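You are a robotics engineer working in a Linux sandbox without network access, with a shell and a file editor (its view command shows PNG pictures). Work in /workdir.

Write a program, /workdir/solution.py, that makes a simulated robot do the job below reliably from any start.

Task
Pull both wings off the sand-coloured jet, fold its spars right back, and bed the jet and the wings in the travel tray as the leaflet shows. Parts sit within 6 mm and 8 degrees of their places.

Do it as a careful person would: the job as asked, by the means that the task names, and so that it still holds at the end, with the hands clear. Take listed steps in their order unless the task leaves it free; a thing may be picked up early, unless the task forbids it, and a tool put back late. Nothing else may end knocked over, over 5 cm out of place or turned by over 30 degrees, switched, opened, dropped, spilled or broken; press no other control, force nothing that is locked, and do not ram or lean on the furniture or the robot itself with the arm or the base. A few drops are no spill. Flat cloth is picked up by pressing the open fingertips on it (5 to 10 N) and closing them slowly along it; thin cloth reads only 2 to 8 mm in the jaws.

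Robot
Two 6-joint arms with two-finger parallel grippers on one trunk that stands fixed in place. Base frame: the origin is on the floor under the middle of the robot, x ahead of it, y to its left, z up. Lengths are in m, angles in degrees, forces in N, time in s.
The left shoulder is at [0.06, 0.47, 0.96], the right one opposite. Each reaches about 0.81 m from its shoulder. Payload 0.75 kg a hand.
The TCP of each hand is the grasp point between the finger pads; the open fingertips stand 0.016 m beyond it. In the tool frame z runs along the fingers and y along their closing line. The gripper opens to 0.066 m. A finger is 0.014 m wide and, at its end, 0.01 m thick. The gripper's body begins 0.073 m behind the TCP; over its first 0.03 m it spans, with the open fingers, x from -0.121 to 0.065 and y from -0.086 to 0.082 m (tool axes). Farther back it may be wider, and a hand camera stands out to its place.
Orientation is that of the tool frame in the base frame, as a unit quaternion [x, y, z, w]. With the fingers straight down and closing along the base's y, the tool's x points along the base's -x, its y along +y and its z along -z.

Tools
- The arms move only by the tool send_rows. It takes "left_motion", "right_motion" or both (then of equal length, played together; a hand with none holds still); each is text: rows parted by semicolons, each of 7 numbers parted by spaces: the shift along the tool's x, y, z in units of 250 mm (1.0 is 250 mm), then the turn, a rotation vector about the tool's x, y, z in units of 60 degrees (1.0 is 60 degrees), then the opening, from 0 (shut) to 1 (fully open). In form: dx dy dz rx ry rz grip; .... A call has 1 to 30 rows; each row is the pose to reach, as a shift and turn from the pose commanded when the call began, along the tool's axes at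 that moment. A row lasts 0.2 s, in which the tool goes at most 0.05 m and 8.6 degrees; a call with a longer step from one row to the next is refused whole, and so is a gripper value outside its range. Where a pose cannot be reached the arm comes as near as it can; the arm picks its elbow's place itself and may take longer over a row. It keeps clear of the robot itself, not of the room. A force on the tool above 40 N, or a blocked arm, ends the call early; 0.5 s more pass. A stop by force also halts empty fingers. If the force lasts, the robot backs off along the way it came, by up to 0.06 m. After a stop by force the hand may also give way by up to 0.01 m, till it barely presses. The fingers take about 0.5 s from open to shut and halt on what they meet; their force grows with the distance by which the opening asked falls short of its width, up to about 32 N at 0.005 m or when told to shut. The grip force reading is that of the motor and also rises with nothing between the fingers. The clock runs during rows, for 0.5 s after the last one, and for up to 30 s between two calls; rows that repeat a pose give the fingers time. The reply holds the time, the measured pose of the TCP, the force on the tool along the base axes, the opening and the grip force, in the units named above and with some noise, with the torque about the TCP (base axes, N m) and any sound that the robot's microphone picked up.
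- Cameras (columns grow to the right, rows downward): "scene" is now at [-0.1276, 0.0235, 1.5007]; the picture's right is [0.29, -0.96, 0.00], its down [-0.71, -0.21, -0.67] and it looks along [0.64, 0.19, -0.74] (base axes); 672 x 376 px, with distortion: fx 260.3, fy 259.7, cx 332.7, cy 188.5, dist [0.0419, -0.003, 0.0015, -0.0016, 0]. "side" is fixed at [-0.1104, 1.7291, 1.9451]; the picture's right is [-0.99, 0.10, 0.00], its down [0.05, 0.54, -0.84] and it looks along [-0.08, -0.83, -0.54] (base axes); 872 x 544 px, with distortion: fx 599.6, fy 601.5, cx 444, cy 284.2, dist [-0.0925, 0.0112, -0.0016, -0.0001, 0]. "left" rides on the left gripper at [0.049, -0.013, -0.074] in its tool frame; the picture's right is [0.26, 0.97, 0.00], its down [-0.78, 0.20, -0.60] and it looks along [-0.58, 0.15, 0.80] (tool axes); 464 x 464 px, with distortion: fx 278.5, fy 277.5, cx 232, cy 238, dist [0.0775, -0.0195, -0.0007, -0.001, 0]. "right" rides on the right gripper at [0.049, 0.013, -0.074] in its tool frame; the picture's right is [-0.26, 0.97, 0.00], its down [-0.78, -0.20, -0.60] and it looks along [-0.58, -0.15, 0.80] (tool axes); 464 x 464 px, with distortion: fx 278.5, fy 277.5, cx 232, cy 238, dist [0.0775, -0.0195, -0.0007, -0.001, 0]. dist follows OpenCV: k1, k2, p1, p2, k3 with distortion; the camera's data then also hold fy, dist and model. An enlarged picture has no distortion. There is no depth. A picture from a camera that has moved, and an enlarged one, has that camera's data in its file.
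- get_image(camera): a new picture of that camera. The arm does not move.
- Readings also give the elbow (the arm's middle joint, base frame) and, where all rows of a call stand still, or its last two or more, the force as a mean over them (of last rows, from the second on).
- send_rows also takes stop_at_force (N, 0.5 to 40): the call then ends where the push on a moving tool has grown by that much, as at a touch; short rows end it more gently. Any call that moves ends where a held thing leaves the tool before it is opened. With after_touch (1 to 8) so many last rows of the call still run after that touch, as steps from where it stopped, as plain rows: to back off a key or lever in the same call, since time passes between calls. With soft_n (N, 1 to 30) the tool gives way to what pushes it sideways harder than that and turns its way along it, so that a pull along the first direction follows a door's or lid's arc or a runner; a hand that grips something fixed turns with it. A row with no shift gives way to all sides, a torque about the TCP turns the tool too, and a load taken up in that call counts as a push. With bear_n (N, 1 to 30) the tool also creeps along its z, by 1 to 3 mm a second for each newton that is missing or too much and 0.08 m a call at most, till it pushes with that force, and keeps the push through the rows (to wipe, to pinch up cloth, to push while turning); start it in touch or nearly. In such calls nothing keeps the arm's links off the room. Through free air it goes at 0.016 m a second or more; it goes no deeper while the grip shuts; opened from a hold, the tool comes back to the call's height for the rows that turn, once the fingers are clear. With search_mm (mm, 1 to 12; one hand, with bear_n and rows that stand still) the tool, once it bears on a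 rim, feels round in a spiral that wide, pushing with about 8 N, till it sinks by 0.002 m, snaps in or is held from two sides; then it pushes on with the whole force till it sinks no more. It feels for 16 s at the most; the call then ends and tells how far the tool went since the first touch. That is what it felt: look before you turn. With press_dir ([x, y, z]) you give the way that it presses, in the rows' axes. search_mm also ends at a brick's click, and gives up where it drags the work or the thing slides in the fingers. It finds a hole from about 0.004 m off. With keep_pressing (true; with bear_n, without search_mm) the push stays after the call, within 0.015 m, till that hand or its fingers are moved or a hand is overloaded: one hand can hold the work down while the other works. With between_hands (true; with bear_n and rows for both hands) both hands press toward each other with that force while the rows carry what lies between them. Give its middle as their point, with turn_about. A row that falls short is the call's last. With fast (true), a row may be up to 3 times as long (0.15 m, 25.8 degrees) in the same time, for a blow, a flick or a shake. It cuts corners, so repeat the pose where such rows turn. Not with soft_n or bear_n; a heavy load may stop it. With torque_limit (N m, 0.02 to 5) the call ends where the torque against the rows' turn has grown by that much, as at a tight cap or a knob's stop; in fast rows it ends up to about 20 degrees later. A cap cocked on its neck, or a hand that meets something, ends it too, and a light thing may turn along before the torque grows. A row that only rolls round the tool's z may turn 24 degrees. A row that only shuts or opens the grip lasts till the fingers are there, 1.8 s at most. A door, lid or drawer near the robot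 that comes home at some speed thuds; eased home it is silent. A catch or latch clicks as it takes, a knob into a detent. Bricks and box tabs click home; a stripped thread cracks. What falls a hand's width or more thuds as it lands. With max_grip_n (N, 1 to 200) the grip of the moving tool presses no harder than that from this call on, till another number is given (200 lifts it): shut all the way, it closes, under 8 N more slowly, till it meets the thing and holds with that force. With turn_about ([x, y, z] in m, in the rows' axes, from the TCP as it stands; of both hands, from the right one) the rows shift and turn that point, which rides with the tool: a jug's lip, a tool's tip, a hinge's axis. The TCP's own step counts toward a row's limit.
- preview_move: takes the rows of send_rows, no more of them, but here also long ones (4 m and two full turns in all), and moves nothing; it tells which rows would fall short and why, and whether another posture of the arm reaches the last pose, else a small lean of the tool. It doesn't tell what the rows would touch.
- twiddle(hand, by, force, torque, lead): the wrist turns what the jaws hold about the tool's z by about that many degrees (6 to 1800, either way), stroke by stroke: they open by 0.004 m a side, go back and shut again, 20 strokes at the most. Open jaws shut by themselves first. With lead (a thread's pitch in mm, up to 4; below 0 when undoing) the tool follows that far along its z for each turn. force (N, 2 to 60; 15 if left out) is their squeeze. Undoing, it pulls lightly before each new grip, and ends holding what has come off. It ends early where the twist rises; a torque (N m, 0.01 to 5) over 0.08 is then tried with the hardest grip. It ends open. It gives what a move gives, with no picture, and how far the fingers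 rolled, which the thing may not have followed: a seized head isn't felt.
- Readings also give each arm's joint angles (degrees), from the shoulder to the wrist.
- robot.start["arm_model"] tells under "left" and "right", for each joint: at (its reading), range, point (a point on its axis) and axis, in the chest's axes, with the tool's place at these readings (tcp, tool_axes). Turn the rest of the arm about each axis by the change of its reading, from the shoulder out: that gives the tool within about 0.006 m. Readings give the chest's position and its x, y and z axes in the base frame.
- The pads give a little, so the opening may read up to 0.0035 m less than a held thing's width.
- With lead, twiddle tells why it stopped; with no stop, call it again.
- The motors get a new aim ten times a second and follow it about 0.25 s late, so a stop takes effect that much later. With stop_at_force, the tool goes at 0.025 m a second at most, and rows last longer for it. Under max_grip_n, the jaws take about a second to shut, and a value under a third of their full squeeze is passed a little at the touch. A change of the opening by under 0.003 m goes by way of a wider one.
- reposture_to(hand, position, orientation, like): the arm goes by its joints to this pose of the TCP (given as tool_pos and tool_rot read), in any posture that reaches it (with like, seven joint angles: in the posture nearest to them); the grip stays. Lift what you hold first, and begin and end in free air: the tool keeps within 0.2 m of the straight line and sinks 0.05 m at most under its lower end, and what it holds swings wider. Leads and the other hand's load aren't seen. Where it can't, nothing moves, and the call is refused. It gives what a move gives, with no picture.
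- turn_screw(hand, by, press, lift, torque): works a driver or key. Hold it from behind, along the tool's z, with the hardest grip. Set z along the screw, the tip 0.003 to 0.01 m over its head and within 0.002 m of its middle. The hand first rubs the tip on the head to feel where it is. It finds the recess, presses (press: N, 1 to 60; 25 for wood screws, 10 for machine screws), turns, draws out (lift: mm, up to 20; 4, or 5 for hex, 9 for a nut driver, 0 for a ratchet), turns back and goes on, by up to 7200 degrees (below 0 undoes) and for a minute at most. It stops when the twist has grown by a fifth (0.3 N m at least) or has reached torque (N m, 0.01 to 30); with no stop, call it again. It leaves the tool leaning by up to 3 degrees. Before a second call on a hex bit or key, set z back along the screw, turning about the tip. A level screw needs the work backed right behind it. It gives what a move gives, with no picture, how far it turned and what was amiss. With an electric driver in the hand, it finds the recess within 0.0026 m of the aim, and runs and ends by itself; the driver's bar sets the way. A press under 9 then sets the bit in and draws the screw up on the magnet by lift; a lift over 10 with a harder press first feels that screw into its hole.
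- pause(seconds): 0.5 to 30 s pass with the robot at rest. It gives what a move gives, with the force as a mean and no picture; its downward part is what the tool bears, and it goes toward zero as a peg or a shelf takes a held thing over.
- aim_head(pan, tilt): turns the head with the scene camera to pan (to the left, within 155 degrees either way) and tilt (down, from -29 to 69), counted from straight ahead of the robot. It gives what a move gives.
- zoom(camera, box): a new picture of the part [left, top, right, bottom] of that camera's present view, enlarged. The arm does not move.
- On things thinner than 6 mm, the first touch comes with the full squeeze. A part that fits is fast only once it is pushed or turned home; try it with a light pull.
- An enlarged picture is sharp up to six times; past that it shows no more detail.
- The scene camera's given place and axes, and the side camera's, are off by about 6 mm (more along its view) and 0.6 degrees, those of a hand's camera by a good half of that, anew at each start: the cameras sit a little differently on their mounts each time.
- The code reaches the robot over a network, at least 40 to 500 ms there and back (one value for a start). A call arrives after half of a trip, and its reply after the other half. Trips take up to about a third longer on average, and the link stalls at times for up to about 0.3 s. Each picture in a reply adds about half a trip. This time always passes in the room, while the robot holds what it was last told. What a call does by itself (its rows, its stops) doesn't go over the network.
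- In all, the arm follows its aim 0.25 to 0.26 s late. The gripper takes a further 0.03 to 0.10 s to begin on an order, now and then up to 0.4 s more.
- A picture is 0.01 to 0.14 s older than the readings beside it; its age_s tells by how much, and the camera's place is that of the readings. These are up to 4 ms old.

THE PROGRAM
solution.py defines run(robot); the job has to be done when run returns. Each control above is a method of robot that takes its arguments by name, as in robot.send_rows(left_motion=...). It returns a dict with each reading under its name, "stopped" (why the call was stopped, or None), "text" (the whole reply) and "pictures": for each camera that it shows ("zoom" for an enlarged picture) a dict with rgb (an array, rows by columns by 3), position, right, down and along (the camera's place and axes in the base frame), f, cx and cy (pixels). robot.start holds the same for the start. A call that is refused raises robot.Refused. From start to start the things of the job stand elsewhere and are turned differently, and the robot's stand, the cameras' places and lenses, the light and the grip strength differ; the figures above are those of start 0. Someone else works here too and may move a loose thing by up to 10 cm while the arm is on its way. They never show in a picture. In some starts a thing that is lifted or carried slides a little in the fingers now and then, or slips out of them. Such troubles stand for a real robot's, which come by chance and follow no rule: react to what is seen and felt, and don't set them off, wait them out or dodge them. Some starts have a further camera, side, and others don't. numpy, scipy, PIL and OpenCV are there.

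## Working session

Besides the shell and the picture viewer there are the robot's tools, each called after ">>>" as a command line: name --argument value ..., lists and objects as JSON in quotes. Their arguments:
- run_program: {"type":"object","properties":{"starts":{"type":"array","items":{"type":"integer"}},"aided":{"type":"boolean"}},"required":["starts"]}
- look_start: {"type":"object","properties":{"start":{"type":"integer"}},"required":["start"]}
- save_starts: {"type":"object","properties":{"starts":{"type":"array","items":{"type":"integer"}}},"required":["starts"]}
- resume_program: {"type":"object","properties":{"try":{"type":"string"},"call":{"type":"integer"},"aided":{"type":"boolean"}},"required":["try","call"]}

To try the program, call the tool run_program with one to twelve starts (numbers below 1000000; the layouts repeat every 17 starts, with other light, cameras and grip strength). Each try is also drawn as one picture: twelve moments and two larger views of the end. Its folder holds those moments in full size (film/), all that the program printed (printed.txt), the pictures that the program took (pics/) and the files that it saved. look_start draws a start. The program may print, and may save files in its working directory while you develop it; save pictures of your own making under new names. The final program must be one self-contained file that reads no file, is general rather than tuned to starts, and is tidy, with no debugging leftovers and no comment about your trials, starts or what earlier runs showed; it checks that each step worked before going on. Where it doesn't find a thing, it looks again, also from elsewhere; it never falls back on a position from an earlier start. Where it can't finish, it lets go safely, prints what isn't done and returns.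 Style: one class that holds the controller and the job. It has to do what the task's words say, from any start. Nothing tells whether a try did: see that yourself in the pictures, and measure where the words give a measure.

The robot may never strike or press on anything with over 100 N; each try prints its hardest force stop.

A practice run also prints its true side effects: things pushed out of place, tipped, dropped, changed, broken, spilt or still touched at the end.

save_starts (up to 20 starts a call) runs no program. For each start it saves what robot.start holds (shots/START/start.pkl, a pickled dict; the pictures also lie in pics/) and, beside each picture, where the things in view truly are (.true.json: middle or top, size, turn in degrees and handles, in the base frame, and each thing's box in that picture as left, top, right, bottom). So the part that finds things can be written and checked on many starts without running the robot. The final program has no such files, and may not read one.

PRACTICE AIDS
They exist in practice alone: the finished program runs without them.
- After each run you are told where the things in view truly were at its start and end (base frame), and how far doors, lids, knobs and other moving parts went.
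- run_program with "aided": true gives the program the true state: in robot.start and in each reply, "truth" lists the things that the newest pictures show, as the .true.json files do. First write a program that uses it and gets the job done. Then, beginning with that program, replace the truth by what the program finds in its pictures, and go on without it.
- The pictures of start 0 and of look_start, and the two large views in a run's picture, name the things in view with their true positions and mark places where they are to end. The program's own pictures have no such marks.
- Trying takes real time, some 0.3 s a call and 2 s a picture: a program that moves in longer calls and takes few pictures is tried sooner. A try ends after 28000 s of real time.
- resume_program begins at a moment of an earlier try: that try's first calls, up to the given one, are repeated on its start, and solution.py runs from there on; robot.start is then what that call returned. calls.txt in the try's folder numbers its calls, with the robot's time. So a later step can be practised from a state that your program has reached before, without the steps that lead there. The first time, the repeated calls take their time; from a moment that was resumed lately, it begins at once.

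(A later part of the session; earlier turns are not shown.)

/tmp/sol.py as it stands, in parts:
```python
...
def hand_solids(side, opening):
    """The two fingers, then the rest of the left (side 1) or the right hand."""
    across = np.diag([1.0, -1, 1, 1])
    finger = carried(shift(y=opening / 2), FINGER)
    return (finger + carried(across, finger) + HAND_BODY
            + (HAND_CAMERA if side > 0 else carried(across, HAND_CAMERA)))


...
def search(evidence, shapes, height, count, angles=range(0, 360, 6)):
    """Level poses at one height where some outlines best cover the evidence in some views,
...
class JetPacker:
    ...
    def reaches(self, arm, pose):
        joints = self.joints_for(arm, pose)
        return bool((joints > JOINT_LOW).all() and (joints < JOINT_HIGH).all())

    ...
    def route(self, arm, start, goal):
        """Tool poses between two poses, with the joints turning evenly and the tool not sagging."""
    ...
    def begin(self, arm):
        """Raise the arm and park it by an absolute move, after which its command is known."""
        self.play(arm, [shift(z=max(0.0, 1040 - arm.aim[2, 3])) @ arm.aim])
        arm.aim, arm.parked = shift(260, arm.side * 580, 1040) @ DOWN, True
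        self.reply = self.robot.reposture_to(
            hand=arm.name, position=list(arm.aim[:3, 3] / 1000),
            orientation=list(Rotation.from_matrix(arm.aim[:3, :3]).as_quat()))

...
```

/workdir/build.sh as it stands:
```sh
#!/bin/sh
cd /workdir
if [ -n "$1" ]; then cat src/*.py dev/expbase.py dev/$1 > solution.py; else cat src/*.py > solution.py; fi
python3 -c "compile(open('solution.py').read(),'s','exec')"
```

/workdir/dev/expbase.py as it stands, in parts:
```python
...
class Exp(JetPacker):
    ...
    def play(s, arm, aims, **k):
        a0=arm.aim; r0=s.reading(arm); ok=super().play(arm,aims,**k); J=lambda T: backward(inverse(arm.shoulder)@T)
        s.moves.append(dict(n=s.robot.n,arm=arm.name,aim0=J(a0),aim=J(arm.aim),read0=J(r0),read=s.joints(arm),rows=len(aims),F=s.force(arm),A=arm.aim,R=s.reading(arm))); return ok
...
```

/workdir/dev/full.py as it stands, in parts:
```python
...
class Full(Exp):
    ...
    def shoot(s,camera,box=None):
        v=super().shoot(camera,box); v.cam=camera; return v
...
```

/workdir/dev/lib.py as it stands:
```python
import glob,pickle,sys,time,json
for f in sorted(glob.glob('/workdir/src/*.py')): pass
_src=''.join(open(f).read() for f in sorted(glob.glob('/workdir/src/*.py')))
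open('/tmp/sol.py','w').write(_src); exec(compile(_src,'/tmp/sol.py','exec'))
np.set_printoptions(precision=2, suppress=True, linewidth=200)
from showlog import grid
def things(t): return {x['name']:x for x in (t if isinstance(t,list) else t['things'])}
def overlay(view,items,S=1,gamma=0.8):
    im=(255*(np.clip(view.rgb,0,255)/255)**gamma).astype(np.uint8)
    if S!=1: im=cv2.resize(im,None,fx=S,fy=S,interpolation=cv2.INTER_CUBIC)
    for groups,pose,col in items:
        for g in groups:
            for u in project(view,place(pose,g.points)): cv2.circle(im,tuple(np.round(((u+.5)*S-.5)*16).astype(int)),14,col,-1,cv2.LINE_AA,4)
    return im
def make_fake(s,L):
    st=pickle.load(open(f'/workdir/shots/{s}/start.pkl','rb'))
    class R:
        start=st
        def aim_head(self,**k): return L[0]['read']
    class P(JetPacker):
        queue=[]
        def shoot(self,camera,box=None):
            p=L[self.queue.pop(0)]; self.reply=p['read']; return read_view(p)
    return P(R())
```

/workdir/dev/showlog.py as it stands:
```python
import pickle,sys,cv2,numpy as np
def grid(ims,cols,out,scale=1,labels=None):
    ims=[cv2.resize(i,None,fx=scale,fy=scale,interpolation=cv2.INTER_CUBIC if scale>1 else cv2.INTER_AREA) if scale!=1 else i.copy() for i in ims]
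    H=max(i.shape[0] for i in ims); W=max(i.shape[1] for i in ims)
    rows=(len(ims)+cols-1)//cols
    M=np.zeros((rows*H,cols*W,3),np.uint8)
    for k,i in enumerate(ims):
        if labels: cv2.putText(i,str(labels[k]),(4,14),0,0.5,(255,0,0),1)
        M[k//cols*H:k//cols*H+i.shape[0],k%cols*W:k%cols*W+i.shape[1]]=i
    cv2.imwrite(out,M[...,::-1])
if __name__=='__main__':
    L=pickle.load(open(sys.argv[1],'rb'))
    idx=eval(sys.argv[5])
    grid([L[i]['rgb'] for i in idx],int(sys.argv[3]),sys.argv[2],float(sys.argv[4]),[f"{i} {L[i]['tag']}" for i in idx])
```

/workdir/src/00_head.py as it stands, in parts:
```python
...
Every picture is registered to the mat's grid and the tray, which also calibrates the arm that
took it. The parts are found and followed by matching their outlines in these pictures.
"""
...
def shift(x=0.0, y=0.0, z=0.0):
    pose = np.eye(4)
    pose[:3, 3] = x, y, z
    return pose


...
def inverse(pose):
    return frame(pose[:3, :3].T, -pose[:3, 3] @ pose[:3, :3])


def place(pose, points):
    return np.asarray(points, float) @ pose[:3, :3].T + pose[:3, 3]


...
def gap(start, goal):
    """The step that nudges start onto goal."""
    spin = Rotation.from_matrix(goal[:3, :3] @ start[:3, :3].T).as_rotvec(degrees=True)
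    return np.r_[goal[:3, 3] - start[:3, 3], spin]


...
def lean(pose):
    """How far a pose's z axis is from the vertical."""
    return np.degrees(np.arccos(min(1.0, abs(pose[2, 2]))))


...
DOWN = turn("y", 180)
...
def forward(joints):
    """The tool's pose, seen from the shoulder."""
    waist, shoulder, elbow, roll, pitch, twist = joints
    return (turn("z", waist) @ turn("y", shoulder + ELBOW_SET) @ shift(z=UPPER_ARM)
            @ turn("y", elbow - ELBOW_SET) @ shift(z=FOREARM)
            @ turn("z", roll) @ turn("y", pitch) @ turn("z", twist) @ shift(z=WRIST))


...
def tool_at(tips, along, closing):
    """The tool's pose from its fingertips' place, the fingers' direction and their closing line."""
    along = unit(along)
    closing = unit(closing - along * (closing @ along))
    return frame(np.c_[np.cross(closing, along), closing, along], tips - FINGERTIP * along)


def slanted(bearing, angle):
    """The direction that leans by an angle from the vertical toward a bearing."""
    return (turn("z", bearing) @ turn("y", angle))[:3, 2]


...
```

```bash
cd /workdir && grep -v "view \|= tray\|= spars" runs/022_start8/res.txt | cut -c1-175 | sed -n '24,190p'
```

```text
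[ 60   194s]     = port wing [-119.2  178.9    2.6] h29.5 t0.1 | err [ 0.8  0.9 -0.4] dh-0.5 tt0 level1 sc0.79 w2.37
[ 60   194s]     = starboard wing [172.2 182.2   2.5] h-24.9 t0.2 | err [ 1.2  1.2 -0.5] dh0.1 tt0 level1 sc0.72 w1.87
[ 60   194s] STOW jet
[ 60   194s]   plan jet right (0, -1, 45, 1) -> [ -20.1 -214.9    7. ] h-0 t0 0.6s
[ 60   194s]   PICK right jet (0, -1, 45, 1)
[ 63   210s]     follow 0.67 n60 step[ 0.5 -0.4 -0.2  0.   0.2  0. ] jet [ 29.6 302.9   0.7] h-3.5 t0.3 | err [-0.6 -0.2  0.7] dh-0.5 tt0
[ 64   212s]     settle [-14.2 133.   84.9] x1 miss [-1.2 -0.4 -1.8 -0.2  0.4  0.2] F[0.8 1.3 0.4]
[ 65   212s]     follow 0.75 n41 step[ 0.3  0.8 -0.2  0.2 -0.   0. ] jet [ 29.9 303.6   0.5] h-3.4 t0.5 | err [-0.4  0.4  0.5] dh-0.4 tt0
[ 67   216s]     settle [-10.6 149.6  68.1] x2 miss [-0.7  0.4  0.3  0.1 -0.   0. ] F[1.9 1.9 0.3]
[ 71   223s]     settle [ -9.  158.1  59.7] x4 miss [ 0.7  0.8  0.9  0.3 -0.4 -0. ] F[ 2.6  3.4 -1.2]
[ 72   225s]     jaws 0.0 -> 2.1 gf 29.2 tool [ -8.9 158.   60.3] F[-3.4 -1.6  0.6]
[ 72   225s]   SET_JET_DOWN right .
[ 72   225s]     LIFT right 20
[ 74   227s]       follow 0.54 n34 step[-3.4 -4.7  6.3  0.5 -0.1  0.4] jet [ 26.6 298.9   6.9] h-3.1 t1.0 | err [ 0.2 -1.8 -5.1] dh-0.1 tt5
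[ 77   230s]     follow 0.83 n266 step[-0.   5.2 29.6  1.8  0.6 -0. ] jet [ 26.5 304.1  36.5] h-3.1 t2.7 | err [-0.3  0.7 -0.6] dh-0.1 tt3
[ 80   235s]     follow 0.81 n269 step[ -17.  -177.3    1.7   -3.3    0.6    0.8] jet [  9.6 126.8  38.2] h-2.3 t1.0 | err [ 0.2 -0.7 -0.8] dh-0.3 tt1
[ 83   241s]     follow 0.81 n293 step[ -15.9 -171.8    4.     0.3   -0.4    1.2] jet [ -6.3 -44.9  42.2] h-1.1 t0.5 | err [-0.1 -1.7 -0.8] dh-0.1 tt1
[ 86   246s]     follow 0.82 n301 step[ -15.2 -173.     1.9   -0.1    0.1    0.8] jet [ -21.5 -217.9   44.1] h-0.4 t0.6 | err [-0.1 -1.6  0.1] dh-0.4 tt1
[ 86   246s]     HOVER right . 14 1.5
[ 91   256s]       settle [ -50.1 -358.6   90. ] x5 miss [ 0.5 -0.7  0.1  0.   0.   0. ] F[ 0.5  0.4 -1.8]
[ 93   256s]       follow 0.82 n303 step[  0.8   2.3 -23.5   0.4  -0.4   0.4] jet [ -20.6 -215.6   20.6] h0.0 t0.0 | err [-0.6 -1.6  0.6] dh0.0 tt0
[ 96   262s]     settle [ -50.6 -359.    78.9] x3 miss [-1.  -0.8 -1.4 -0.2  0.5 -0.2] F[-0.3  0.2 -2.1]
[ 97   263s]     RELEASE right 60
[ 98   265s]       jaws 22.1 -> 22.2 gf 0.1 tool [ -50.4 -358.9   75.7] F[-1.3 -0.2 -0.1]
[100   269s] SURVEY
[104   277s]     = jet [ -20.6 -214.3    7.1] h-0.2 t0.4 | err [-1.  -1.4  1.1] dh-0.2 tt0
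[104   277s]     = port wing [-119.2  178.9    2.6] h29.5 t0.1 | err [ 0.8  0.9 -0.4] dh-0.5 tt0 level1 sc0.80 w2.37
[104   277s]     = starboard wing [172.  182.5   2.6] h-24.9 t0.2 | err [ 1.   1.5 -0.4] dh0.1 tt0 level1 sc0.68 w2.18
[104   277s] STOW port wing
[104   277s]   plan port wing left (-1, -8, 0, -1) -> [-100.    80.     2.5] h-135 t0 4.5s
[104   277s]   PICK left port wing (-1, -8, 0, -1)
[107   298s]     follow 0.82 n118 step[-0.8  0.1  0.3  0.  -0.2  0.1] port wing [-120.   179.     2.9] h29.6 t0.3 | err [-0.   1.  -0.1] dh-0.4 tt0
[108   300s]     settle [-110.   177.    51.4] x1 miss [-0.2  0.4  0.1  0.1 -0.1  0. ] F[-0.4  0.3 -0.2]
[109   300s]     follow 0.87 n125 step[-0.1  0.2 -0.  -0.1 -0.1  0.1] port wing [-120.2  179.1    2.9] h29.7 t0.4 | err [-0.2  1.1 -0.1] dh-0.3 tt0
[110   302s]     settle [-110.   177.2   28.4] x1 miss [ 0.2 -0.8 -0.5  0.2  0.  -0.1] F[ 1.  -0.9 -0.2]
   STOPPED 112 send_rows stopped in row 1 (left hand): the force on the tool passed its limit at 40 N (the readings are from after the stop); the commanded pose is now the mea
[112   306s]     jaws 0.0 -> 51.7 gf 2.4 tool [-110.   178.    16.8] F[0.  0.3 6.2]
[112   306s]   LIFT left 30
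[114   309s]     follow 0.83 n112 step[ 1.8 -2.7 35.2 -0.7 -0.6  0. ] port wing [-118.3  176.4   38. ] h29.7 t1.2 | err [-1.3  1.4  0. ] dh-0.3 tt1
[114   309s]   SET_WING_DOWN left .
[117   320s]     follow 0.81 n109 step[  21.6 -101.2   13.     2.5   -2.  -164.7] port wing [-96.8  75.3  51.1] h-135.1 t1.0 | err [-1.8  0.3  0.1] dh-0.1 tt2
[119   324s]     settle [-111.3   79.5   28.8] x2 miss [ 0.7 -0.2  0.6 -0.2 -0.   0.1] F[-0.3 -0.1 -0.6]
[121   327s]     settle [-111.3   79.5   17.3] x2 miss [ 0.4 -0.4  0.9 -0.1 -0.2 -0.1] F[-0.5  0.6 -1.4]
[121   327s]     RELEASE left
[122   329s]       jaws 50.7 -> 51.0 gf 0.1 tool [-110.9   79.2   18.4] F[-0.5 -0.1 -1. ]
[124   333s] SURVEY
[134   368s]     = jet [ -20.5 -214.4    7.2] h-0.2 t0.5 | err [-0.8 -1.5  1.2] dh-0.2 tt0
[134   368s]     = port wing [-99.5  78.9   2.8] h-134.9 t0.1 | err [-1.5 -0.1 -0.2] dh0.1 tt0 level1 sc0.73 w5.73
[134   368s]     = starboard wing [150.6 178.2  24.5] h-24.0 t1.1 | err [-20.4  -2.8  21.5] dh1.0 tt0 level0 sc0.75 w2.16
[134   368s] STOW starboard wing
[134   368s]   plan starboard wing left (1, -20, 25, 1) -> [ 0.  60.   2.5] h0 t0 3.1s
[134   368s]   PICK left starboard wing (1, -20, 25, 1)
[137   388s]     follow FAILED starboard wing [150.6 178.2  24.5] h-24.0 t1.1 | err [-20.4  -2.8  21.5] dh1.0 tt0
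[137   388s]     !! Trouble the starboard wing is not where it should be
[137   388s] RECOVER
[137   388s]   RELEASE left
[138   390s]     jaws 72.9 -> 65.9 gf 0.0 tool [100.8 201.4 119.1] F[ 0.9 -0.2  0.1]
[140   394s] SURVEY
[143   399s]     = jet [ -20.5 -214.4    7.2] h-0.1 t0.5 | err [-0.9 -1.5  1.2] dh-0.1 tt0
[143   399s]     = port wing [-99.2  78.6   2.6] h-134.9 t0.2 | err [-1.2 -0.4 -0.4] dh0.1 tt0 level1 sc0.73 w3.14
[143   399s]     = starboard wing [172.1 182.3   2.6] h-24.9 t0.2 | err [ 1.1  1.3 -0.4] dh0.1 tt0 level1 sc0.68 w2.18
[143   399s] STOW port wing
[143   399s]   plan port wing right (-1, -8, 18, -1) -> [-90.2 -83.7  20.5] h-90 t0 1.1s
[143   399s]   PICK right port wing (-1, -8, 18, -1)
[145   413s]     follow 0.86 n137 step[-0.7  0.2  0.5  0.4 -0.1  0.1] port wing [-99.8  78.8   3.1] h-134.8 t0.4 | err [-1.8 -0.2  0.1] dh0.2 tt0
[146   415s]     settle [-119.1   64.5   50.4] x1 miss [-0.  -0.7  1.4 -0.2  0.4 -0.2] F[-1.  -2.1 -0.6]
[147   415s]     follow 0.89 n138 step[-0.1 -0.1  0.  -0.   0.3 -0.1] port wing [-99.9  78.7   3.1] h-134.9 t0.3 | err [-1.9 -0.3  0.1] dh0.1 tt0
[148   418s]     settle [-115.1   70.5   28.7] x1 miss [-0.  -1.  -0.8 -0.3  0.1 -0.1] F[-1.5 -1.9 -0.1]
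[150   422s]     jaws 0.0 -> 43.3 gf 19.1 tool [-112.5   75.2   17.5] F[-0.5 -0.2  1.4]
[150   422s]   LIFT right 30
[152   424s]     follow 0.89 n126 step[ 1.  -0.  28.9  0.1  0.7  0.3] port wing [-98.9  78.7  32. ] h-134.6 t0.8 | err [-0.9  0.7 -0. ] dh0.4 tt0
[152   424s]   SET_WING_DOWN right .
[154   430s]     follow 0.69 n98 step[  11.3 -159.9   30.5   -0.    -1.    44.7] port wing [-87.6 -81.2  62.5] h-89.9 t0.1 | err [-0.6 -1.2  0.5] dh0.1 tt1
[154   430s]     HOVER right . 9.512731398767887 1.0
[157   436s]       settle [-97.9 -94.9  43.7] x3 miss [ 0.  -0.3  0.4 -0.1  0.1 -0.1] F[-0.9 -0.1 -0.3]
[158   436s]       follow 0.64 n91 step[ -3.1  -2.1 -31.4   0.1   0.2  -0.4] port wing [-90.7 -83.3  31. ] h-90.3 t0.2 | err [-1.7 -0.3  0. ] dh0.7 tt1
[163   445s]     settle [-97.8 -94.9  35.2] x5 miss [ 1.3  0.7  0.7  0.3 -0.2 -0. ] F[-0.2  0.3  1.3]
[163   445s]     RELEASE right
[164   446s]       jaws 50.3 -> 50.6 gf 0.0 tool [-96.4 -95.2  35.8] F[ 1.   1.  -0.2]
[166   450s] SURVEY
[177   489s]     = jet [ -19.3 -215.1    5.7] h-0.2 t0.5 | err [ 0.3 -2.2 -0.3] dh-0.2 tt0
[177   489s]     = starboard wing [172.1 182.4   2.6] h-24.9 t0.2 | err [ 1.1  1.4 -0.4] dh0.1 tt0 level1 sc0.68 w2.17
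[177   489s]     = port wing [-107.   -76.7   48.4] h-91.9 t2.0 | err [-19.    5.3  26.4] dh-0.9 tt0 level0 sc0.41 w1.05
[177   489s] STOW port wing
[177   489s]   plan port wing right (-1, -8, 18, -1) -> [-90.2 -83.8  20.5] h-90 t0 3.7s
[177   489s]   PICK right port wing (-1, -8, 18, -1)
[180   512s]     follow FAILED port wing [-107.   -76.7   48.4] h-91.9 t2.0 | err [-19.    5.3  26.4] dh-0.9 tt0
[180   512s]     !! Trouble the port wing is not where it should be
[180   512s] RECOVER
[180   512s]   RELEASE right
[181   514s]     jaws 69.9 -> 66.0 gf 0.0 tool [-105.6 -112.3  137.2] F[0.4 0.1 0.4]
[183   518s] SURVEY
[193   556s]     = jet [ -19.3 -215.2    5.7] h-0.1 t0.5 | err [ 0.3 -2.3 -0.3] dh-0.1 tt0
[193   556s]     = starboard wing [172.1 182.3   2.6] h-24.9 t0.2 | err [ 1.1  1.3 -0.4] dh0.1 tt0 level1 sc0.68 w2.19
[193   556s]     = port wing [-107.4  -78.1   49.5] h-89.1 t2.9 | err [-19.4   3.9  27.5] dh1.9 tt0 level0 sc0.41 w0.27
[193   556s] STOW port wing
[193   556s]   plan port wing right (-1, -8, 10, 1) -> [-90.2 -83.8  20.5] h-90 t0 4.4s
[193   556s]   PICK right port wing (-1, -8, 10, 1)
[195   574s]     follow FAILED port wing [-107.4  -78.1   49.5] h-89.1 t2.9 | err [-19.4   3.9  27.5] dh1.9 tt0
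[195   574s]     !! Trouble the port wing is not where it should be
[195   574s] RECOVER
[195   574s]   RELEASE right
[196   575s]     jaws 70.0 -> 66.0 gf 0.0 tool [-110.2 -109.5  137.4] F[1.1 1.4 0.8]
[198   579s] SURVEY
[208   617s]     = jet [ -19.3 -215.2    5.7] h-0.2 t0.5 | err [ 0.3 -2.3 -0.3] dh-0.2 tt0
[208   617s]     = starboard wing [172.  182.4   2.6] h-24.9 t0.2 | err [ 1.   1.4 -0.4] dh0.1 tt0 level1 sc0.68 w2.18
[208   617s] STOW starboard wing
[208   617s]   plan starboard wing left (1, -30, 25, 1) -> [-120.    60.     2.5] h15 t0 3.1s
[210   636s]   PICK left starboard wing (1, -30, 25, 1)
[212   642s]     follow 0.90 n144 step[-0.2 -0.3  0.7 -0.1 -0.   0.2] starboard wing [171.8 182.1   3.2] h-24.6 t0.3 | err [0.8 1.1 0.2] dh0.4 tt0
[214   646s]     settle [126.1 205.4  46.3] x2 miss [-0.6 -1.3  1.9 -0.3  0.2  0.2] F[-2.2  1.  -1. ]
[215   646s]     follow 0.90 n144 step[-0.2  0.1  0.2 -0.1  0.1 -0. ] starboard wing [171.7 182.2   3.5] h-24.7 t0.2 | err [0.7 1.2 0.5] dh0.3 tt0
[216   648s]     settle [133.9 199.8  25.8] x1 miss [ 0.2 -0.9  0.5 -0.   0.3 -0. ] F[-2.4  1.2 -0.5]
[218   652s]     jaws 0.0 -> 50.3 gf 16.4 tool [142.  195.5  16.6] F[ 4.6 -2.2  0.3]
[218   652s]   LIFT left 30
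[220   655s]     follow 0.84 n128 step[ 3.   0.7 32.2  0.2 -0.9 -1.9] starboard wing [174.6 182.8  35.6] h-26.6 t1.0 | err [0.6 1.8 0.6] dh0.4 tt1
[220   655s]   SET_WING_DOWN left .
[222   662s]     follow 0.82 n125 step[-291.9 -125.8   14.9   -1.2    0.4   41.5] starboard wing [-117.3   57.    50.6] h14.9 t0.9 | err [-0.3  1.  -0.4] dh-0.1 tt1
[224   666s]     settle [-149.9   49.2   27.9] x2 miss [ 1.6 -1.4  2.6 -0.3 -0.4 -0. ] F[ 0.8 -1.7 -1. ]
[225   668s]     settle [-149.9   49.2   16.8] x1 miss [ 1.2 -0.5 -0.3 -0.1 -0.3  0. ] F[ 0.3 -1.4 -1.5]
[225   668s]     RELEASE left
[226   669s]       jaws 57.3 -> 57.1 gf 0.0 tool [-149.1   48.8   17.9] F[-1.   2.3 -0.7]
[228   673s] SURVEY
[238   712s]     = jet [ -19.3 -215.2    5.8] h-0.2 t0.5 | err [ 0.3 -2.3 -0.2] dh-0.2 tt0
[238   712s]     = starboard wing [-118.3   58.     2.8] h15.0 t0.1 | err [-0.3 -0.  -0.2] dh0.0 tt0 level1 sc0.60 w3.75
[238   712s] STOW starboard wing
[238   712s]   plan starboard wing right (1, -8, 18, 1) -> [ 50.7 -83.9  20.2] h90 t0 3.4s
[238   712s]   PICK right starboard wing (1, -8, 18, 1)
[241   733s]     follow 0.82 n132 step[-0.7 -0.   0.1  0.  -0.1 -0. ] starboard wing [-119.    58.     2.9] h15.0 t0.2 | err [-1.  -0.  -0.1] dh-0.0 tt0
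[242   736s]     settle [-140.9   48.3   50.1] x1 miss [ 1.3 -1.4  0.9 -0.1  0.3 -0.1] F[-0.9 -2.4 -0.3]
[243   736s]     follow 0.92 n145 step[-0.4 -0.1 -0.  -0.   0.   0. ] starboard wing [-119.4   57.9    2.8] h15.0 t0.2 | err [-1.4 -0.1 -0.2] dh0.0 tt0
[244   738s]     settle [-134.1   48.7   28.2] x1 miss [-0.2  1.1  0.4  0.1 -0.1 -0.1] F[-0.5 -1.4 -0.4]
[246   743s]     jaws 0.0 -> 44.1 gf 19.4 tool [-129.9   51.1   17.2] F[0.9 1.  2.5]
[246   743s]   LIFT right 30
[248   745s]     follow 0.88 n132 step[-0.6  2.  27.2 -0.8  0.  -0.7] starboard wing [-120.    59.9   30. ] h14.3 t0.8 | err [-2.  -0.1  0. ] dh0.3 tt0
[248   745s]   SET_WING_DOWN right .
[251   753s]     follow 0.92 n139 step[ 174.6 -145.5   28.7    0.     0.5   75.3] starboard wing [ 54.6 -85.6  58.7] h89.7 t0.5 | err [-0.4 -0.6  0.7] dh-0.3 tt1
[251   753s]     HOVER right . 9.7588058977338 1.0
[255   761s]       settle [ 57.5 -96.7  44.4] x4 miss [-0.3 -0.1 -0.3  0.   0.1  0. ] F[ 0.3 -0.2 -1.2]
[256   761s]       follow 0.89 n134 step[ -4.4   2.1 -28.7   0.6   0.5   0.3] starboard wing [ 50.1 -83.5  30. ] h89.9 t0.3 | err [ 0.1 -1.5  0. ] dh-0.1 tt1
[261   770s]     settle [ 57.5 -96.7  35.6] x5 miss [-0.1 -0.1  1.1 -0.2  0.2  0. ] F[ 1.9  1.6 -0.5]
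[261   770s]     RELEASE right
[262   771s]       jaws 51.1 -> 51.5 gf 0.2 tool [ 58.1 -96.5  36.8] F[ 2.6  0.2 -0.2]
[264   775s] SURVEY
[273   811s]     = jet [ -18.9 -215.1    5.7] h-0.2 t0.5 | err [-0.3 -2.3 -0.3] dh-0.2 tt0
[273   811s]     = starboard wing [ 53.6 -84.   20.3] h91.1 t0.2 | err [ 2.6 -2.  -1.7] dh1.1 tt0 level1 sc0.62 w2.78
[273   811s]     = port wing [-107.   -77.6   49.3] h-89.7 t2.0 | err [-19.    4.4  27.3] dh1.3 tt0 level0 sc0.41 w1.14
[273   811s] STOW port wing
[273   811s]   plan port wing right (-1, -8, 18, 1) -> [-89.6 -83.7  20.5] h-90 t0 3.8s
[273   811s]   PICK right port wing (-1, -8, 18, 1)
[275   827s]     follow FAILED port wing [-107.   -77.6   49.3] h-89.7 t2.0 | err [-19.    4.4  27.3] dh1.3 tt0
[275   827s]     !! Trouble the port wing is not where it should be
[275   827s] RECOVER
[275   827s]   RELEASE right
[276   828s]     jaws 70.0 -> 65.8 gf 0.1 tool [-107.7 -117.9  137. ] F[ 0.3 -0.1  0. ]
[278   832s] SURVEY
[287   870s]     = jet [ -19.  -215.1    5.8] h-0.2 t0.5 | err [-0.4 -2.3 -0.2] dh-0.2 tt0
[287   870s]     = starboard wing [ 53.4 -84.   20.3] h91.3 t0.2 | err [ 2.4 -2.  -1.7] dh1.3 tt0 level1 sc0.60 w2.55
[287   870s] SURVEY
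[297   922s]     = jet [ -18.8 -215.1    5.6] h-0.2 t0.6 | err [-0.3 -2.3 -0.4] dh-0.2 tt0
[297   922s]     = starboard wing [ 53.3 -83.8  20.3] h91.3 t0.2 | err [ 2.3 -1.8 -1.7] dh1.3 tt0 level1 sc0.60 w2.40
[297   922s] end; wall 1034 cpu 219
```

```bash
cd /workdir && cat > dev/e9.py <<'E'
def experiment(e):
    import time
    f=open('res.txt','w'); e.begin(e.right); e.begin(e.left); R=e.right
    def preview(arm,T):
        st=gap(np.eye(4),inverse(arm.aim)@T)/np.repeat([250,60],3)
        t=time.time(); r=e.robot.preview_move(**{arm.name+'_motion':' '.join(f'{v:.5f}' for v in (*st,1))})
        return r,time.time()-t
    for z in (900,850,830,810,790):
        T=arm_T=R.shoulder@forward([81.6,26.,110.1,-62.4,36.4,-68.4]); T=shift(z=z-T[2,3])@T
        r,t=preview(R,T); print(z,'%.2f'%t,{k:v for k,v in r.items() if k not in('truth','pictures')},file=f)
    for x in (100,0):
      for z in (900,860,830):
        r,t=preview(R,shift(x,-100,z)@DOWN); print(x,z,'%.2f'%t,r['text'],file=f)
    r,t=preview(R,shift(800,-100,900)@DOWN); print(r['text'],file=f)
    for k in range(3):
        t=time.time(); r=e.robot.pause(seconds=10); print('pause',time.time()-t,file=f)
    t=time.time(); e.shoot('right'); print('img',time.time()-t,file=f)
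    t=time.time(); e.shoot('scene',[100,100,300,250]); print('zoom',time.time()-t,file=f)
    t=time.time(); e.play(R,[shift(z=20)@R.aim]*30); print('30 rows',time.time()-t,e.reply['text'],e.reply.get('pictures',{}).keys(),file=f)
    t=time.time(); e.play(R,[shift(z=20)@R.aim]*2); print('2 rows',time.time()-t,file=f)
E
./build.sh e9.py
```

```text
(no output)
```

>>> run_program --starts '[4]' --aided true

```text
start 4: the program ran to its end; ended at 51 s after 23 calls; force stops 0; side effects: none; picture: runs/023_start4/film.png
truly, at the start (base frame, m): sand-coloured jet middle [0.497, 0.278, 0.8], turned -133.0 degrees; sand-coloured port wing middle [0.347, 0.118, 0.753], turned -101.0 degrees; sand-coloured starboard wing middle [0.585, 0.119, 0.753], turned -90.0 degrees; travel board middle [0.455, -0.05, 0.747], turned -90.0 degrees; port stub spar middle [0.405, 0.298, 0.797], turned to 0.0 degrees (shut 48.0, open 0.0); travel tray middle [0.435, -0.265, 0.763], turned -90.0 degrees; starboard stub spar middle [0.524, 0.187, 0.797], turned to 0.0 degrees (shut 48.0, open 0.0)
truly, at the end (base frame, m): sand-coloured jet middle [0.497, 0.278, 0.8], turned -133.0 degrees; sand-coloured port wing middle [0.347, 0.118, 0.753], turned -101.0 degrees; sand-coloured starboard wing middle [0.585, 0.119, 0.753], turned -90.0 degrees; port stub spar middle [0.405, 0.298, 0.797], turned to 0.0 degrees (shut 48.0, open 0.0)
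truly, parts that move: port stub spar turns from 48 (shut) to 0 (open) degrees: 0 at the start, 0 to 0 on the way, 0 at the end; starboard stub spar turns from 48 (shut) to 0 (open) degrees: 0 at the start, 0 to 0 on the way, 0 at the end
```

```bash
cd /workdir && cut -c1-700 runs/023_start4/res.txt
```

```text
900 0.96 {'stopped': None, 'text': 'right hand would fall short: row 1 (row 1: joint 6 at its end (1 is at the shoulder); short by 0.173 m and 48.0 degrees; another posture of the arm reaches the last pose)', 'right hand would fall short': 'row 1 (row 1: joint 6 at its end (1 is at the shoulder); short by 0.173 m and 48.0 degrees; another posture of the arm reaches the last pose)'}
850 0.40 {'stopped': None, 'text': 'right hand would fall short: row 1 (row 1: joint 6 at its end (1 is at the shoulder); short by 0.182 m and 49.0 degrees; another posture of the arm reaches the last pose)', 'right hand would fall short': 'row 1 (row 1: joint 6 at its end (1 is at the shoulder); short by 0.182 m and 49.0 degrees; another posture of the arm reaches the last pose)'}
830 0.40 {'stopped': None, 'text': 'right hand would fall short: row 1 (row 1: joint 6 at its end (1 is at the shoulder); short by 0.185 m and 50.0 degrees; no clear posture reaches the last pose from here; it does with the tool turned by [-12.0, 7.0, -6.0] degrees about the base axes)', 'right hand would fall short': 'row 1 (row 1: joint 6 at its end (1 is at the shoulder); short by 0.185 m and 50.0 degrees; no clear posture reaches the last pose from here; it does with the tool turned by [-12.0, 7.0, -6.0] degrees about the base axes)'}
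810 0.42 {'stopped': None, 'text': 'right hand would fall short: row 1 (row 1: joint 6 at its end (1 is at the shoulder); short by 0.19 m and 50.0 degrees; no clear posture reaches the last pose from here; it does with the tool turned by [-5.0, 14.0, 1.0] degrees about the base axes)', 'right hand would fall short': 'row 1 (row 1: joint 6 at its end (1 is at the shoulder); short by 0.19 m and 50.0 degrees; no clear posture reaches the last pose from here; it does with the tool turned by [-5.0, 14.0, 1.0] degrees about the base axes)'}
790 0.44 {'stopped': None, 'text': 'right hand would fall short: row 1 (row 1: joint 6 at its end (1 is at the shoulder); short by 0.194 m and 51.0 degrees; no clear posture reaches the last pose from here; it does with the tool turned by [-11.0, 28.0, 2.0] degrees about the base axes)', 'right hand would fall short': 'row 1 (row 1: joint 6 at its end (1 is at the shoulder); short by 0.194 m and 51.0 degrees; no clear posture reaches the last pose from here; it does with the tool turned by [-11.0, 28.0, 2.0] degrees about the base axes)'}
100 900 0.36 every row is in reach
100 860 0.33 every row is in reach
100 830 0.41 right hand would fall short: row 1 (row 1: the arm would meet the robot's body; short by 0.063 m and 0.0 degrees; no clear posture reaches the last pose from here)
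0 900 0.32 every row is in reach
0 860 0.39 every row is in reach
0 830 0.34 right hand would fall short: row 1 (row 1: the arm would meet the robot's body; short by 0.067 m and 0.0 degrees; no clear posture reaches the last pose from here)
right hand would fall short: row 1 (row 1: the arm is stretched; short by 0.27 m and 0.0 degrees; no clear posture reaches the last pose from here)
pause 4.675753593444824
pause 6.4607625007629395
pause 6.643746852874756
img 1.5951406955718994
zoom 1.2797858715057373
30 rows 4.619089365005493 t: 49.4
left_tool_pos: [0.2593, 0.5795, 1.0367]
left_tool_rot: [0.001, 1.0, -0.003, -0.007]
left_ft_force: [0.4, 1.5, -0.5]
left_mean force: [0.59, 0.24, 0.0]
left_torque: [0.0, -0.01, -0.01]
left_width: 0.066
left_gripper_force: 0.1
left_joint angles: [-28.8, -24.2, 0.0, 118.4, 0.0, 86.8, -28.9]
left_elbow: [0.0017, 0.4372, 1.26]
right_tool_pos: [0.2577, -0.5784, 1.0533]
right_tool_rot: [-0.001, 1.0, 0.005, -0.01]
right_ft_force: [0.8, -1.1, -0.9]
right_mean force: [0.28, -0.24, -1.89]
right_torque: [-0.03, -0.07, 0.02]
right_width: 0.066
right_gripper_force: 0.1
right_joint angles: [-28.7, -24.5, 0.0, 115.4, -0.1, 90.4, -28.9]
right_elbow: [0.0017, -0.4379, 1.2575]
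right joints allow a turn about the tool's z of: [200.0, -140.0]
chest position: [-0.0, 0.0, 0.96]
chest axes: [[1.0, 0.0, 0.0], [0.0, 1.0, 0.0], [0.0, 0.0, 1.0]]
head pan, tilt: [19.9, 54.2] dict_keys([])
2 rows 1.6126255989074707
```

```bash
cd /workdir && cat > dev/e9.py <<'E'
def experiment(e):
    import time,re
    e.begin(e.right); e.begin(e.left); rng=np.random.default_rng(0); out=[]
    for k in range(500):
        arm=e.arms[k%2]
        tilt=rng.choice([0,20,35,47,55]); p=np.array([rng.uniform(60,340),arm.side*rng.uniform(-150,420),950])
        T=tool_at(p,-slanted(rng.uniform(60,300),tilt),slanted(rng.uniform(0,360),90))
        Ts=[shift(z=-8*i)@T for i in range(23)]
        if not all(e.reaches(arm,t) for t in Ts): continue
        r=e.route(arm,arm.aim,T); r=[r[int(i)] for i in np.linspace(0,len(r)-1,8)[1:]]
        rows='; '.join(' '.join(f'{v:.5f}' for v in (*gap(np.eye(4),inverse(arm.aim)@t)/np.repeat([250,60],3),1)) for t in r+Ts)
        try: txt=e.robot.preview_move(**{arm.name+'_motion':rows})['text']
        except e.robot.Refused as x: txt=str(x)
        out.append((arm.side,T,txt))
    pickle.dump(out,open('prev.pkl','wb'))
E
./build.sh e9.py
```

```text
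(no output)
```

>>> run_program --starts '[4]' --aided true

```text
start 4: the program ran to its end; ended at 84 s after 292 calls; force stops 0; side effects: none; picture: runs/024_start4/film.png
truly, at the start (base frame, m): sand-coloured jet middle [0.497, 0.278, 0.8], turned -133.0 degrees; sand-coloured port wing middle [0.347, 0.118, 0.753], turned -101.0 degrees; sand-coloured starboard wing middle [0.585, 0.119, 0.753], turned -90.0 degrees; travel board middle [0.455, -0.05, 0.747], turned -90.0 degrees; port stub spar middle [0.405, 0.298, 0.797], turned to 0.0 degrees (shut 48.0, open 0.0); travel tray middle [0.435, -0.265, 0.763], turned -90.0 degrees; starboard stub spar middle [0.524, 0.187, 0.797], turned to 0.0 degrees (shut 48.0, open 0.0)
truly, at the end (base frame, m): sand-coloured jet middle [0.497, 0.278, 0.8], turned -133.0 degrees; sand-coloured port wing middle [0.347, 0.118, 0.753], turned -101.0 degrees; sand-coloured starboard wing middle [0.585, 0.119, 0.753], turned -90.0 degrees; port stub spar middle [0.405, 0.298, 0.797], turned to 0.0 degrees (shut 48.0, open 0.0)
truly, parts that move: port stub spar turns from 48 (shut) to 0 (open) degrees: 0 at the start, 0 to 0 on the way, 0 at the end; starboard stub spar turns from 48 (shut) to 0 (open) degrees: 0 at the start, 0 to 0 on the way, 0 at the end
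```

```bash
cd /workdir && python3 - <<'E'
import pickle
P=pickle.load(open('runs/024_start4/prev.pkl','rb')); print(len(P))
for s,T,t in P[:14]: print(s,T[:3,3].round(),t[:200])
E
```

```text
288
1 [ 141. -115.  959.] left hand would fall short: row 21, 22, 23, 24, 25, 26, 27, 28, 29, 30 (row 21: the arm would meet the robot's body; short by 0.011 m and 0.0 degrees; no clear posture reaches the last pose from here)
1 [243. 211. 959.] left hand would fall short: row 24, 25, 26, 27, 28, 29, 30 (row 24: the arm would meet the robot's body; short by 0.005 m and 0.0 degrees; no clear posture reaches the last pose from here)
-1 [ 143. -183.  963.] right hand would fall short: row 20, 21, 22, 23, 24, 25, 26, 27, 28, 29, 30 (row 20: the arm would meet the robot's body; short by 0.007 m and 0.0 degrees; no clear posture reaches the last pose from 
1 [125. 211. 965.] left hand would fall short: row 22, 23, 24, 25, 26, 27, 28, 29, 30 (row 22: the arm would meet the robot's body; short by 0.012 m and 0.0 degrees; no clear posture reaches the last pose from here)
1 [ 98.  96. 961.] left hand would fall short: row 19, 20, 21, 22, 23, 24, 25, 26, 27, 28, 29, 30 (row 19: the arm would meet the robot's body; short by 0.007 m and 0.0 degrees; no clear posture reaches the last pose fr
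-1 [ 73. -75. 965.] right hand would fall short: row 22, 23, 24, 25, 26, 27, 28, 29, 30 (row 22: the arm would meet the robot's body; short by 0.004 m and 0.0 degrees; no clear posture reaches the last pose from here)
-1 [154.  85. 963.] right hand would fall short: row 6, 7, 8, 9, 10, 11, 12, 13, 14, 15, 16, 17, 18, 19, 20, 21, 22, 23, 24, 25, 26, 27, 28, 29, 30 (row 6: joint 6 at its end (1 is at the shoulder); short by 0.023 m and 
1 [319. 138. 963.] left hand would fall short: row 6, 7, 8, 9, 10, 11, 12, 13, 14, 15, 16, 17, 18, 19, 20, 21, 22, 23, 24, 25, 26, 27, 28, 29, 30 (row 6: joint 6 at its end (1 is at the shoulder); short by 0.015 m and 4
-1 [ 260. -372.  963.] every row is in reach
-1 [333.  53. 959.] every row is in reach
1 [193. -23. 965.] left hand would fall short: row 23, 24, 25, 26, 27, 28, 29, 30 (row 23: the arm would meet the robot's body; short by 0.007 m and 0.0 degrees; no clear posture reaches the last pose from here)
-1 [ 122. -154.  959.] right hand would fall short: row 6, 7, 8, 9, 10, 11, 12, 13, 14, 15, 16, 17, 18, 19, 20, 21, 22, 23, 24, 25, 26, 27, 28, 29, 30 (row 6: joint 6 at its end (1 is at the shoulder); short by 0.018 m and 
-1 [  64. -282.  966.] right hand would fall short: row 6, 7, 8, 9, 10, 11, 12, 13, 14, 15, 16, 17, 18, 19, 20, 21, 22, 23, 24, 25, 26, 27, 28, 29, 30 (row 6: joint 6 at its end (1 is at the shoulder); short by 0.008 m and 
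1 [ 291. -109.  965.] every row is in reach
```

```bash
cd /workdir && cat > dev/t38.py <<'E'
from lib import *
import re
P=pickle.load(open('/workdir/runs/024_start4/prev.pkl','rb'))
hit=[];free=[]
for s,T,t in P:
    if 'every row' in t: free.append((s,shift(z=-8*22)@T)); continue
    m=re.search(r"\(row (\d+): ([^;]*); short by ([\d.]+)",t)
    if not m: print(t); continue
    if "robot's body" in m[2] and int(m[1])>8: hit.append((s,shift(z=-8*(int(m[1])-8)+1000*float(m[3]))@T))
print(len(hit),len(free))
def pts(s): return np.vstack([e.skin for e in hand_solids(s,66)])
best=[]
H=[place(T,pts(s)) for s,T in hit]; F=[place(T,pts(s)) for s,T in free]
for x0 in range(120,260,5):
  for z0 in range(780,860,5):
    def d(p):
        a,b=p[:,0]-x0,p[:,2]-z0
        return np.where((a>0)&(b>0),np.hypot(a,b),np.maximum(a,b)).min()
    h=np.array([d(p) for p in H]); best.append((h.std(),x0,z0,h.mean(),h.min(),h.max(),min(d(p) for p in F)))
for b in sorted(best)[:8]: print(np.array(b))
_,x0,z0=sorted(best)[0][:3]
for (s,T),p in sorted(zip(hit,H),key=lambda a:d(a[1]))[::3]:
    a,b=p[:,0]-x0,p[:,2]-z0; dd=np.where((a>0)&(b>0),np.hypot(a,b),np.maximum(a,b)); print(s,T[:3,3].round(),round(lean(T)),dd.min().round(),pts(s)[dd.argmin()].round(),p[dd.argmin()].round())
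E
cd dev && python3 t38.py
```

```text
162 74
[ 11.07 180.   850.   -10.51 -27.    56.48 -18.28]
[ 11.07 185.   855.   -15.51 -32.    51.48 -23.28]
[ 11.07 175.   845.    -5.51 -22.    61.48 -13.28]
[ 11.08 190.   855.   -16.33 -32.    51.48 -23.28]
[ 11.09 170.   840.    -0.47 -17.    66.48  -8.28]
[ 11.1  180.   845.    -6.32 -22.    61.48 -13.28]
[ 11.1  185.   850.   -11.32 -27.    56.48 -18.28]
[ 11.1  175.   840.    -1.32 -17.    66.48  -8.28]
1 [227.  16. 829.] 47 -27.0 [ 65. -30. -68.] [144. -38. 823.]
1 [152. 133. 874.] 55 -22.0 [-121.  -24.  -93.] [  5. 131. 828.]
1 [276. 324. 799.] 47 -21.0 [-121.   24.  -93.] [156. 233. 829.]
1 [278. 187. 855.] 47 -19.0 [-121.  -24.  -97.] [160.  86. 831.]
-1 [ 180. -212.  849.] 55 -17.0 [ 65.  30. -68.] [ 122. -133.  833.]
-1 [292.  -4. 849.] 55 -16.0 [-30.  86. -93.] [164.  15. 833.]
1 [216. 229. 845.] 35 -14.0 [ 16. -52. -17.] [166. 204. 834.]
-1 [  78. -264.  852.] 0 -14.0 [-7. 33. 16.] [  56. -238.  836.]
1 [138. 127. 852.] 0 -14.0 [-7. 33. 16.] [143. 160. 836.]
1 [137. 330. 852.] 0 -14.0 [-4. 33. 16.] [164. 349. 836.]
1 [170. 208. 852.] 0 -14.0 [-7. 33. 16.] [136. 211. 836.]
-1 [127. 123. 867.] 35 -14.0 [ 7. 42. 16.] [102. 145. 836.]
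-1 [168. -10. 869.] 35 -14.0 [  7. -42.  16.] [151. -36. 836.]
-1 [ 131. -141.  853.] 47 -14.0 [  7. -42.  16.] [ 137. -183.  836.]
-1 [287.  88. 821.] 47 -14.0 [ 22.  86. -89.] [166.  55. 834.]
-1 [ 111. -102.  871.] 47 -14.0 [ -7. -42.  16.] [131. -79. 836.]
1 [158. 134. 852.] 35 -14.0 [ 7. 33. 16.] [143. 164. 836.]
-1 [ 131. -115.  854.] 47 -13.0 [ 7. 42. 16.] [129. -73. 837.]
1 [174.  15. 864.] 47 -13.0 [ -7. -42.  16.] [166.  50. 837.]
-1 [ 143. -183.  874.] 35 -13.0 [ 7. 42. 16.] [ 119. -173.  837.]
-1 [159. 120. 853.] 47 -13.0 [ 7. 33. 16.] [126. 114. 837.]
-1 [ 104. -157.  874.] 47 -13.0 [ 7. 42. 16.] [ 100. -131.  837.]
1 [173. 244. 833.] 35 -13.0 [  7. -33.  16.] [144. 221. 837.]
-1 [  91. -206.  853.] 0 -13.0 [-7. 33. 16.] [  61. -223.  837.]
-1 [203.  63. 853.] 0 -13.0 [-7. 42. 16.] [165.  81. 837.]
1 [173. 318. 853.] 0 -13.0 [  1. -38.  16.] [166. 280. 837.]
-1 [ 86.  56. 853.] 0 -13.0 [-7. 33. 16.] [ 59.  35. 837.]
-1 [ 193. -358.  853.] 0 -13.0 [-7. 33. 16.] [ 161. -348.  837.]
-1 [155. -40. 872.] 47 -13.0 [-7. 42. 16.] [153. -69. 837.]
1 [146.  70. 855.] 35 -13.0 [ -7. -42.  16.] [106.  56. 837.]
-1 [ 196. -121.  852.] 0 -13.0 [  7. -42.  16.] [ 167. -152.  836.]
1 [166.   4. 859.] 55 -13.0 [ 7. 42. 16.] [165.  44. 837.]
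1 [ 84. 261. 866.] 35 -13.0 [-7. 42. 16.] [116. 246. 837.]
-1 [ 137. -110.  871.] 47 -13.0 [-7. 42. 16.] [ 113. -129.  837.]
1 [100. 169. 867.] 20 -13.0 [  7. -42.  16.] [ 66. 176. 837.]
1 [149.   8. 861.] 47 -13.0 [  7. -42.  16.] [121. -20. 837.]
1 [160. 177. 841.] 35 -12.0 [-7. 33. 16.] [124. 169. 838.]
1 [125. 211. 865.] 20 -12.0 [  7. -42.  16.] [107. 243. 838.]
1 [159.  98. 867.] 20 -12.0 [ -7. -42.  16.] [144. 130. 838.]
1 [195. 332. 846.] 20 -12.0 [  7. -38.  16.] [166. 302. 838.]
1 [111. 326. 854.] 0 -12.0 [-7. 33. 16.] [140. 308. 838.]
1 [ 138. -104.  866.] 35 -11.0 [ -7. -35.  16.] [ 165. -102.  839.]
-1 [ 228. -251.  816.] 0 -10.0 [-22.  55. -24.] [ 169. -250.  840.]
-1 [  80. -330.  856.] 0 -10.0 [-7. 33. 16.] [  58. -304.  840.]
-1 [ 271. -151.  795.] 55 -9.0 [ 22.  86. -99.] [171. -69. 824.]
-1 [ 277. -183.  788.] 55 -8.0 [ 22. -86. -90.] [ 172. -138.  842.]
1 [232. 110. 863.] 47 -8.0 [-16. -58. -34.] [171.  85. 842.]
-1 [ 215. -125.  855.] 35 -7.0 [-1. 42. 16.] [ 173. -133.  842.]
-1 [ 218. -126.  847.] 0 -6.0 [ 10. -46.   5.] [ 174. -141.  842.]
1 [220. 199. 839.] 35 -6.0 [ 20. -56. -28.] [173. 153. 844.]
-1 [ 236. -390.  809.] 0 -5.0 [ 22.  57. -35.] [ 175. -383.  844.]
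1 [231.  40. 791.] 35 -2.0 [ 22.  86. -73.] [178. 139. 817.]
-1 [ 164. -353.  894.] 0 28.0 [-7. 33. 16.] [ 141. -378.  878.]
1 [192. 416. 910.] 0 44.0 [-7. 33. 16.] [174. 444. 894.]
```

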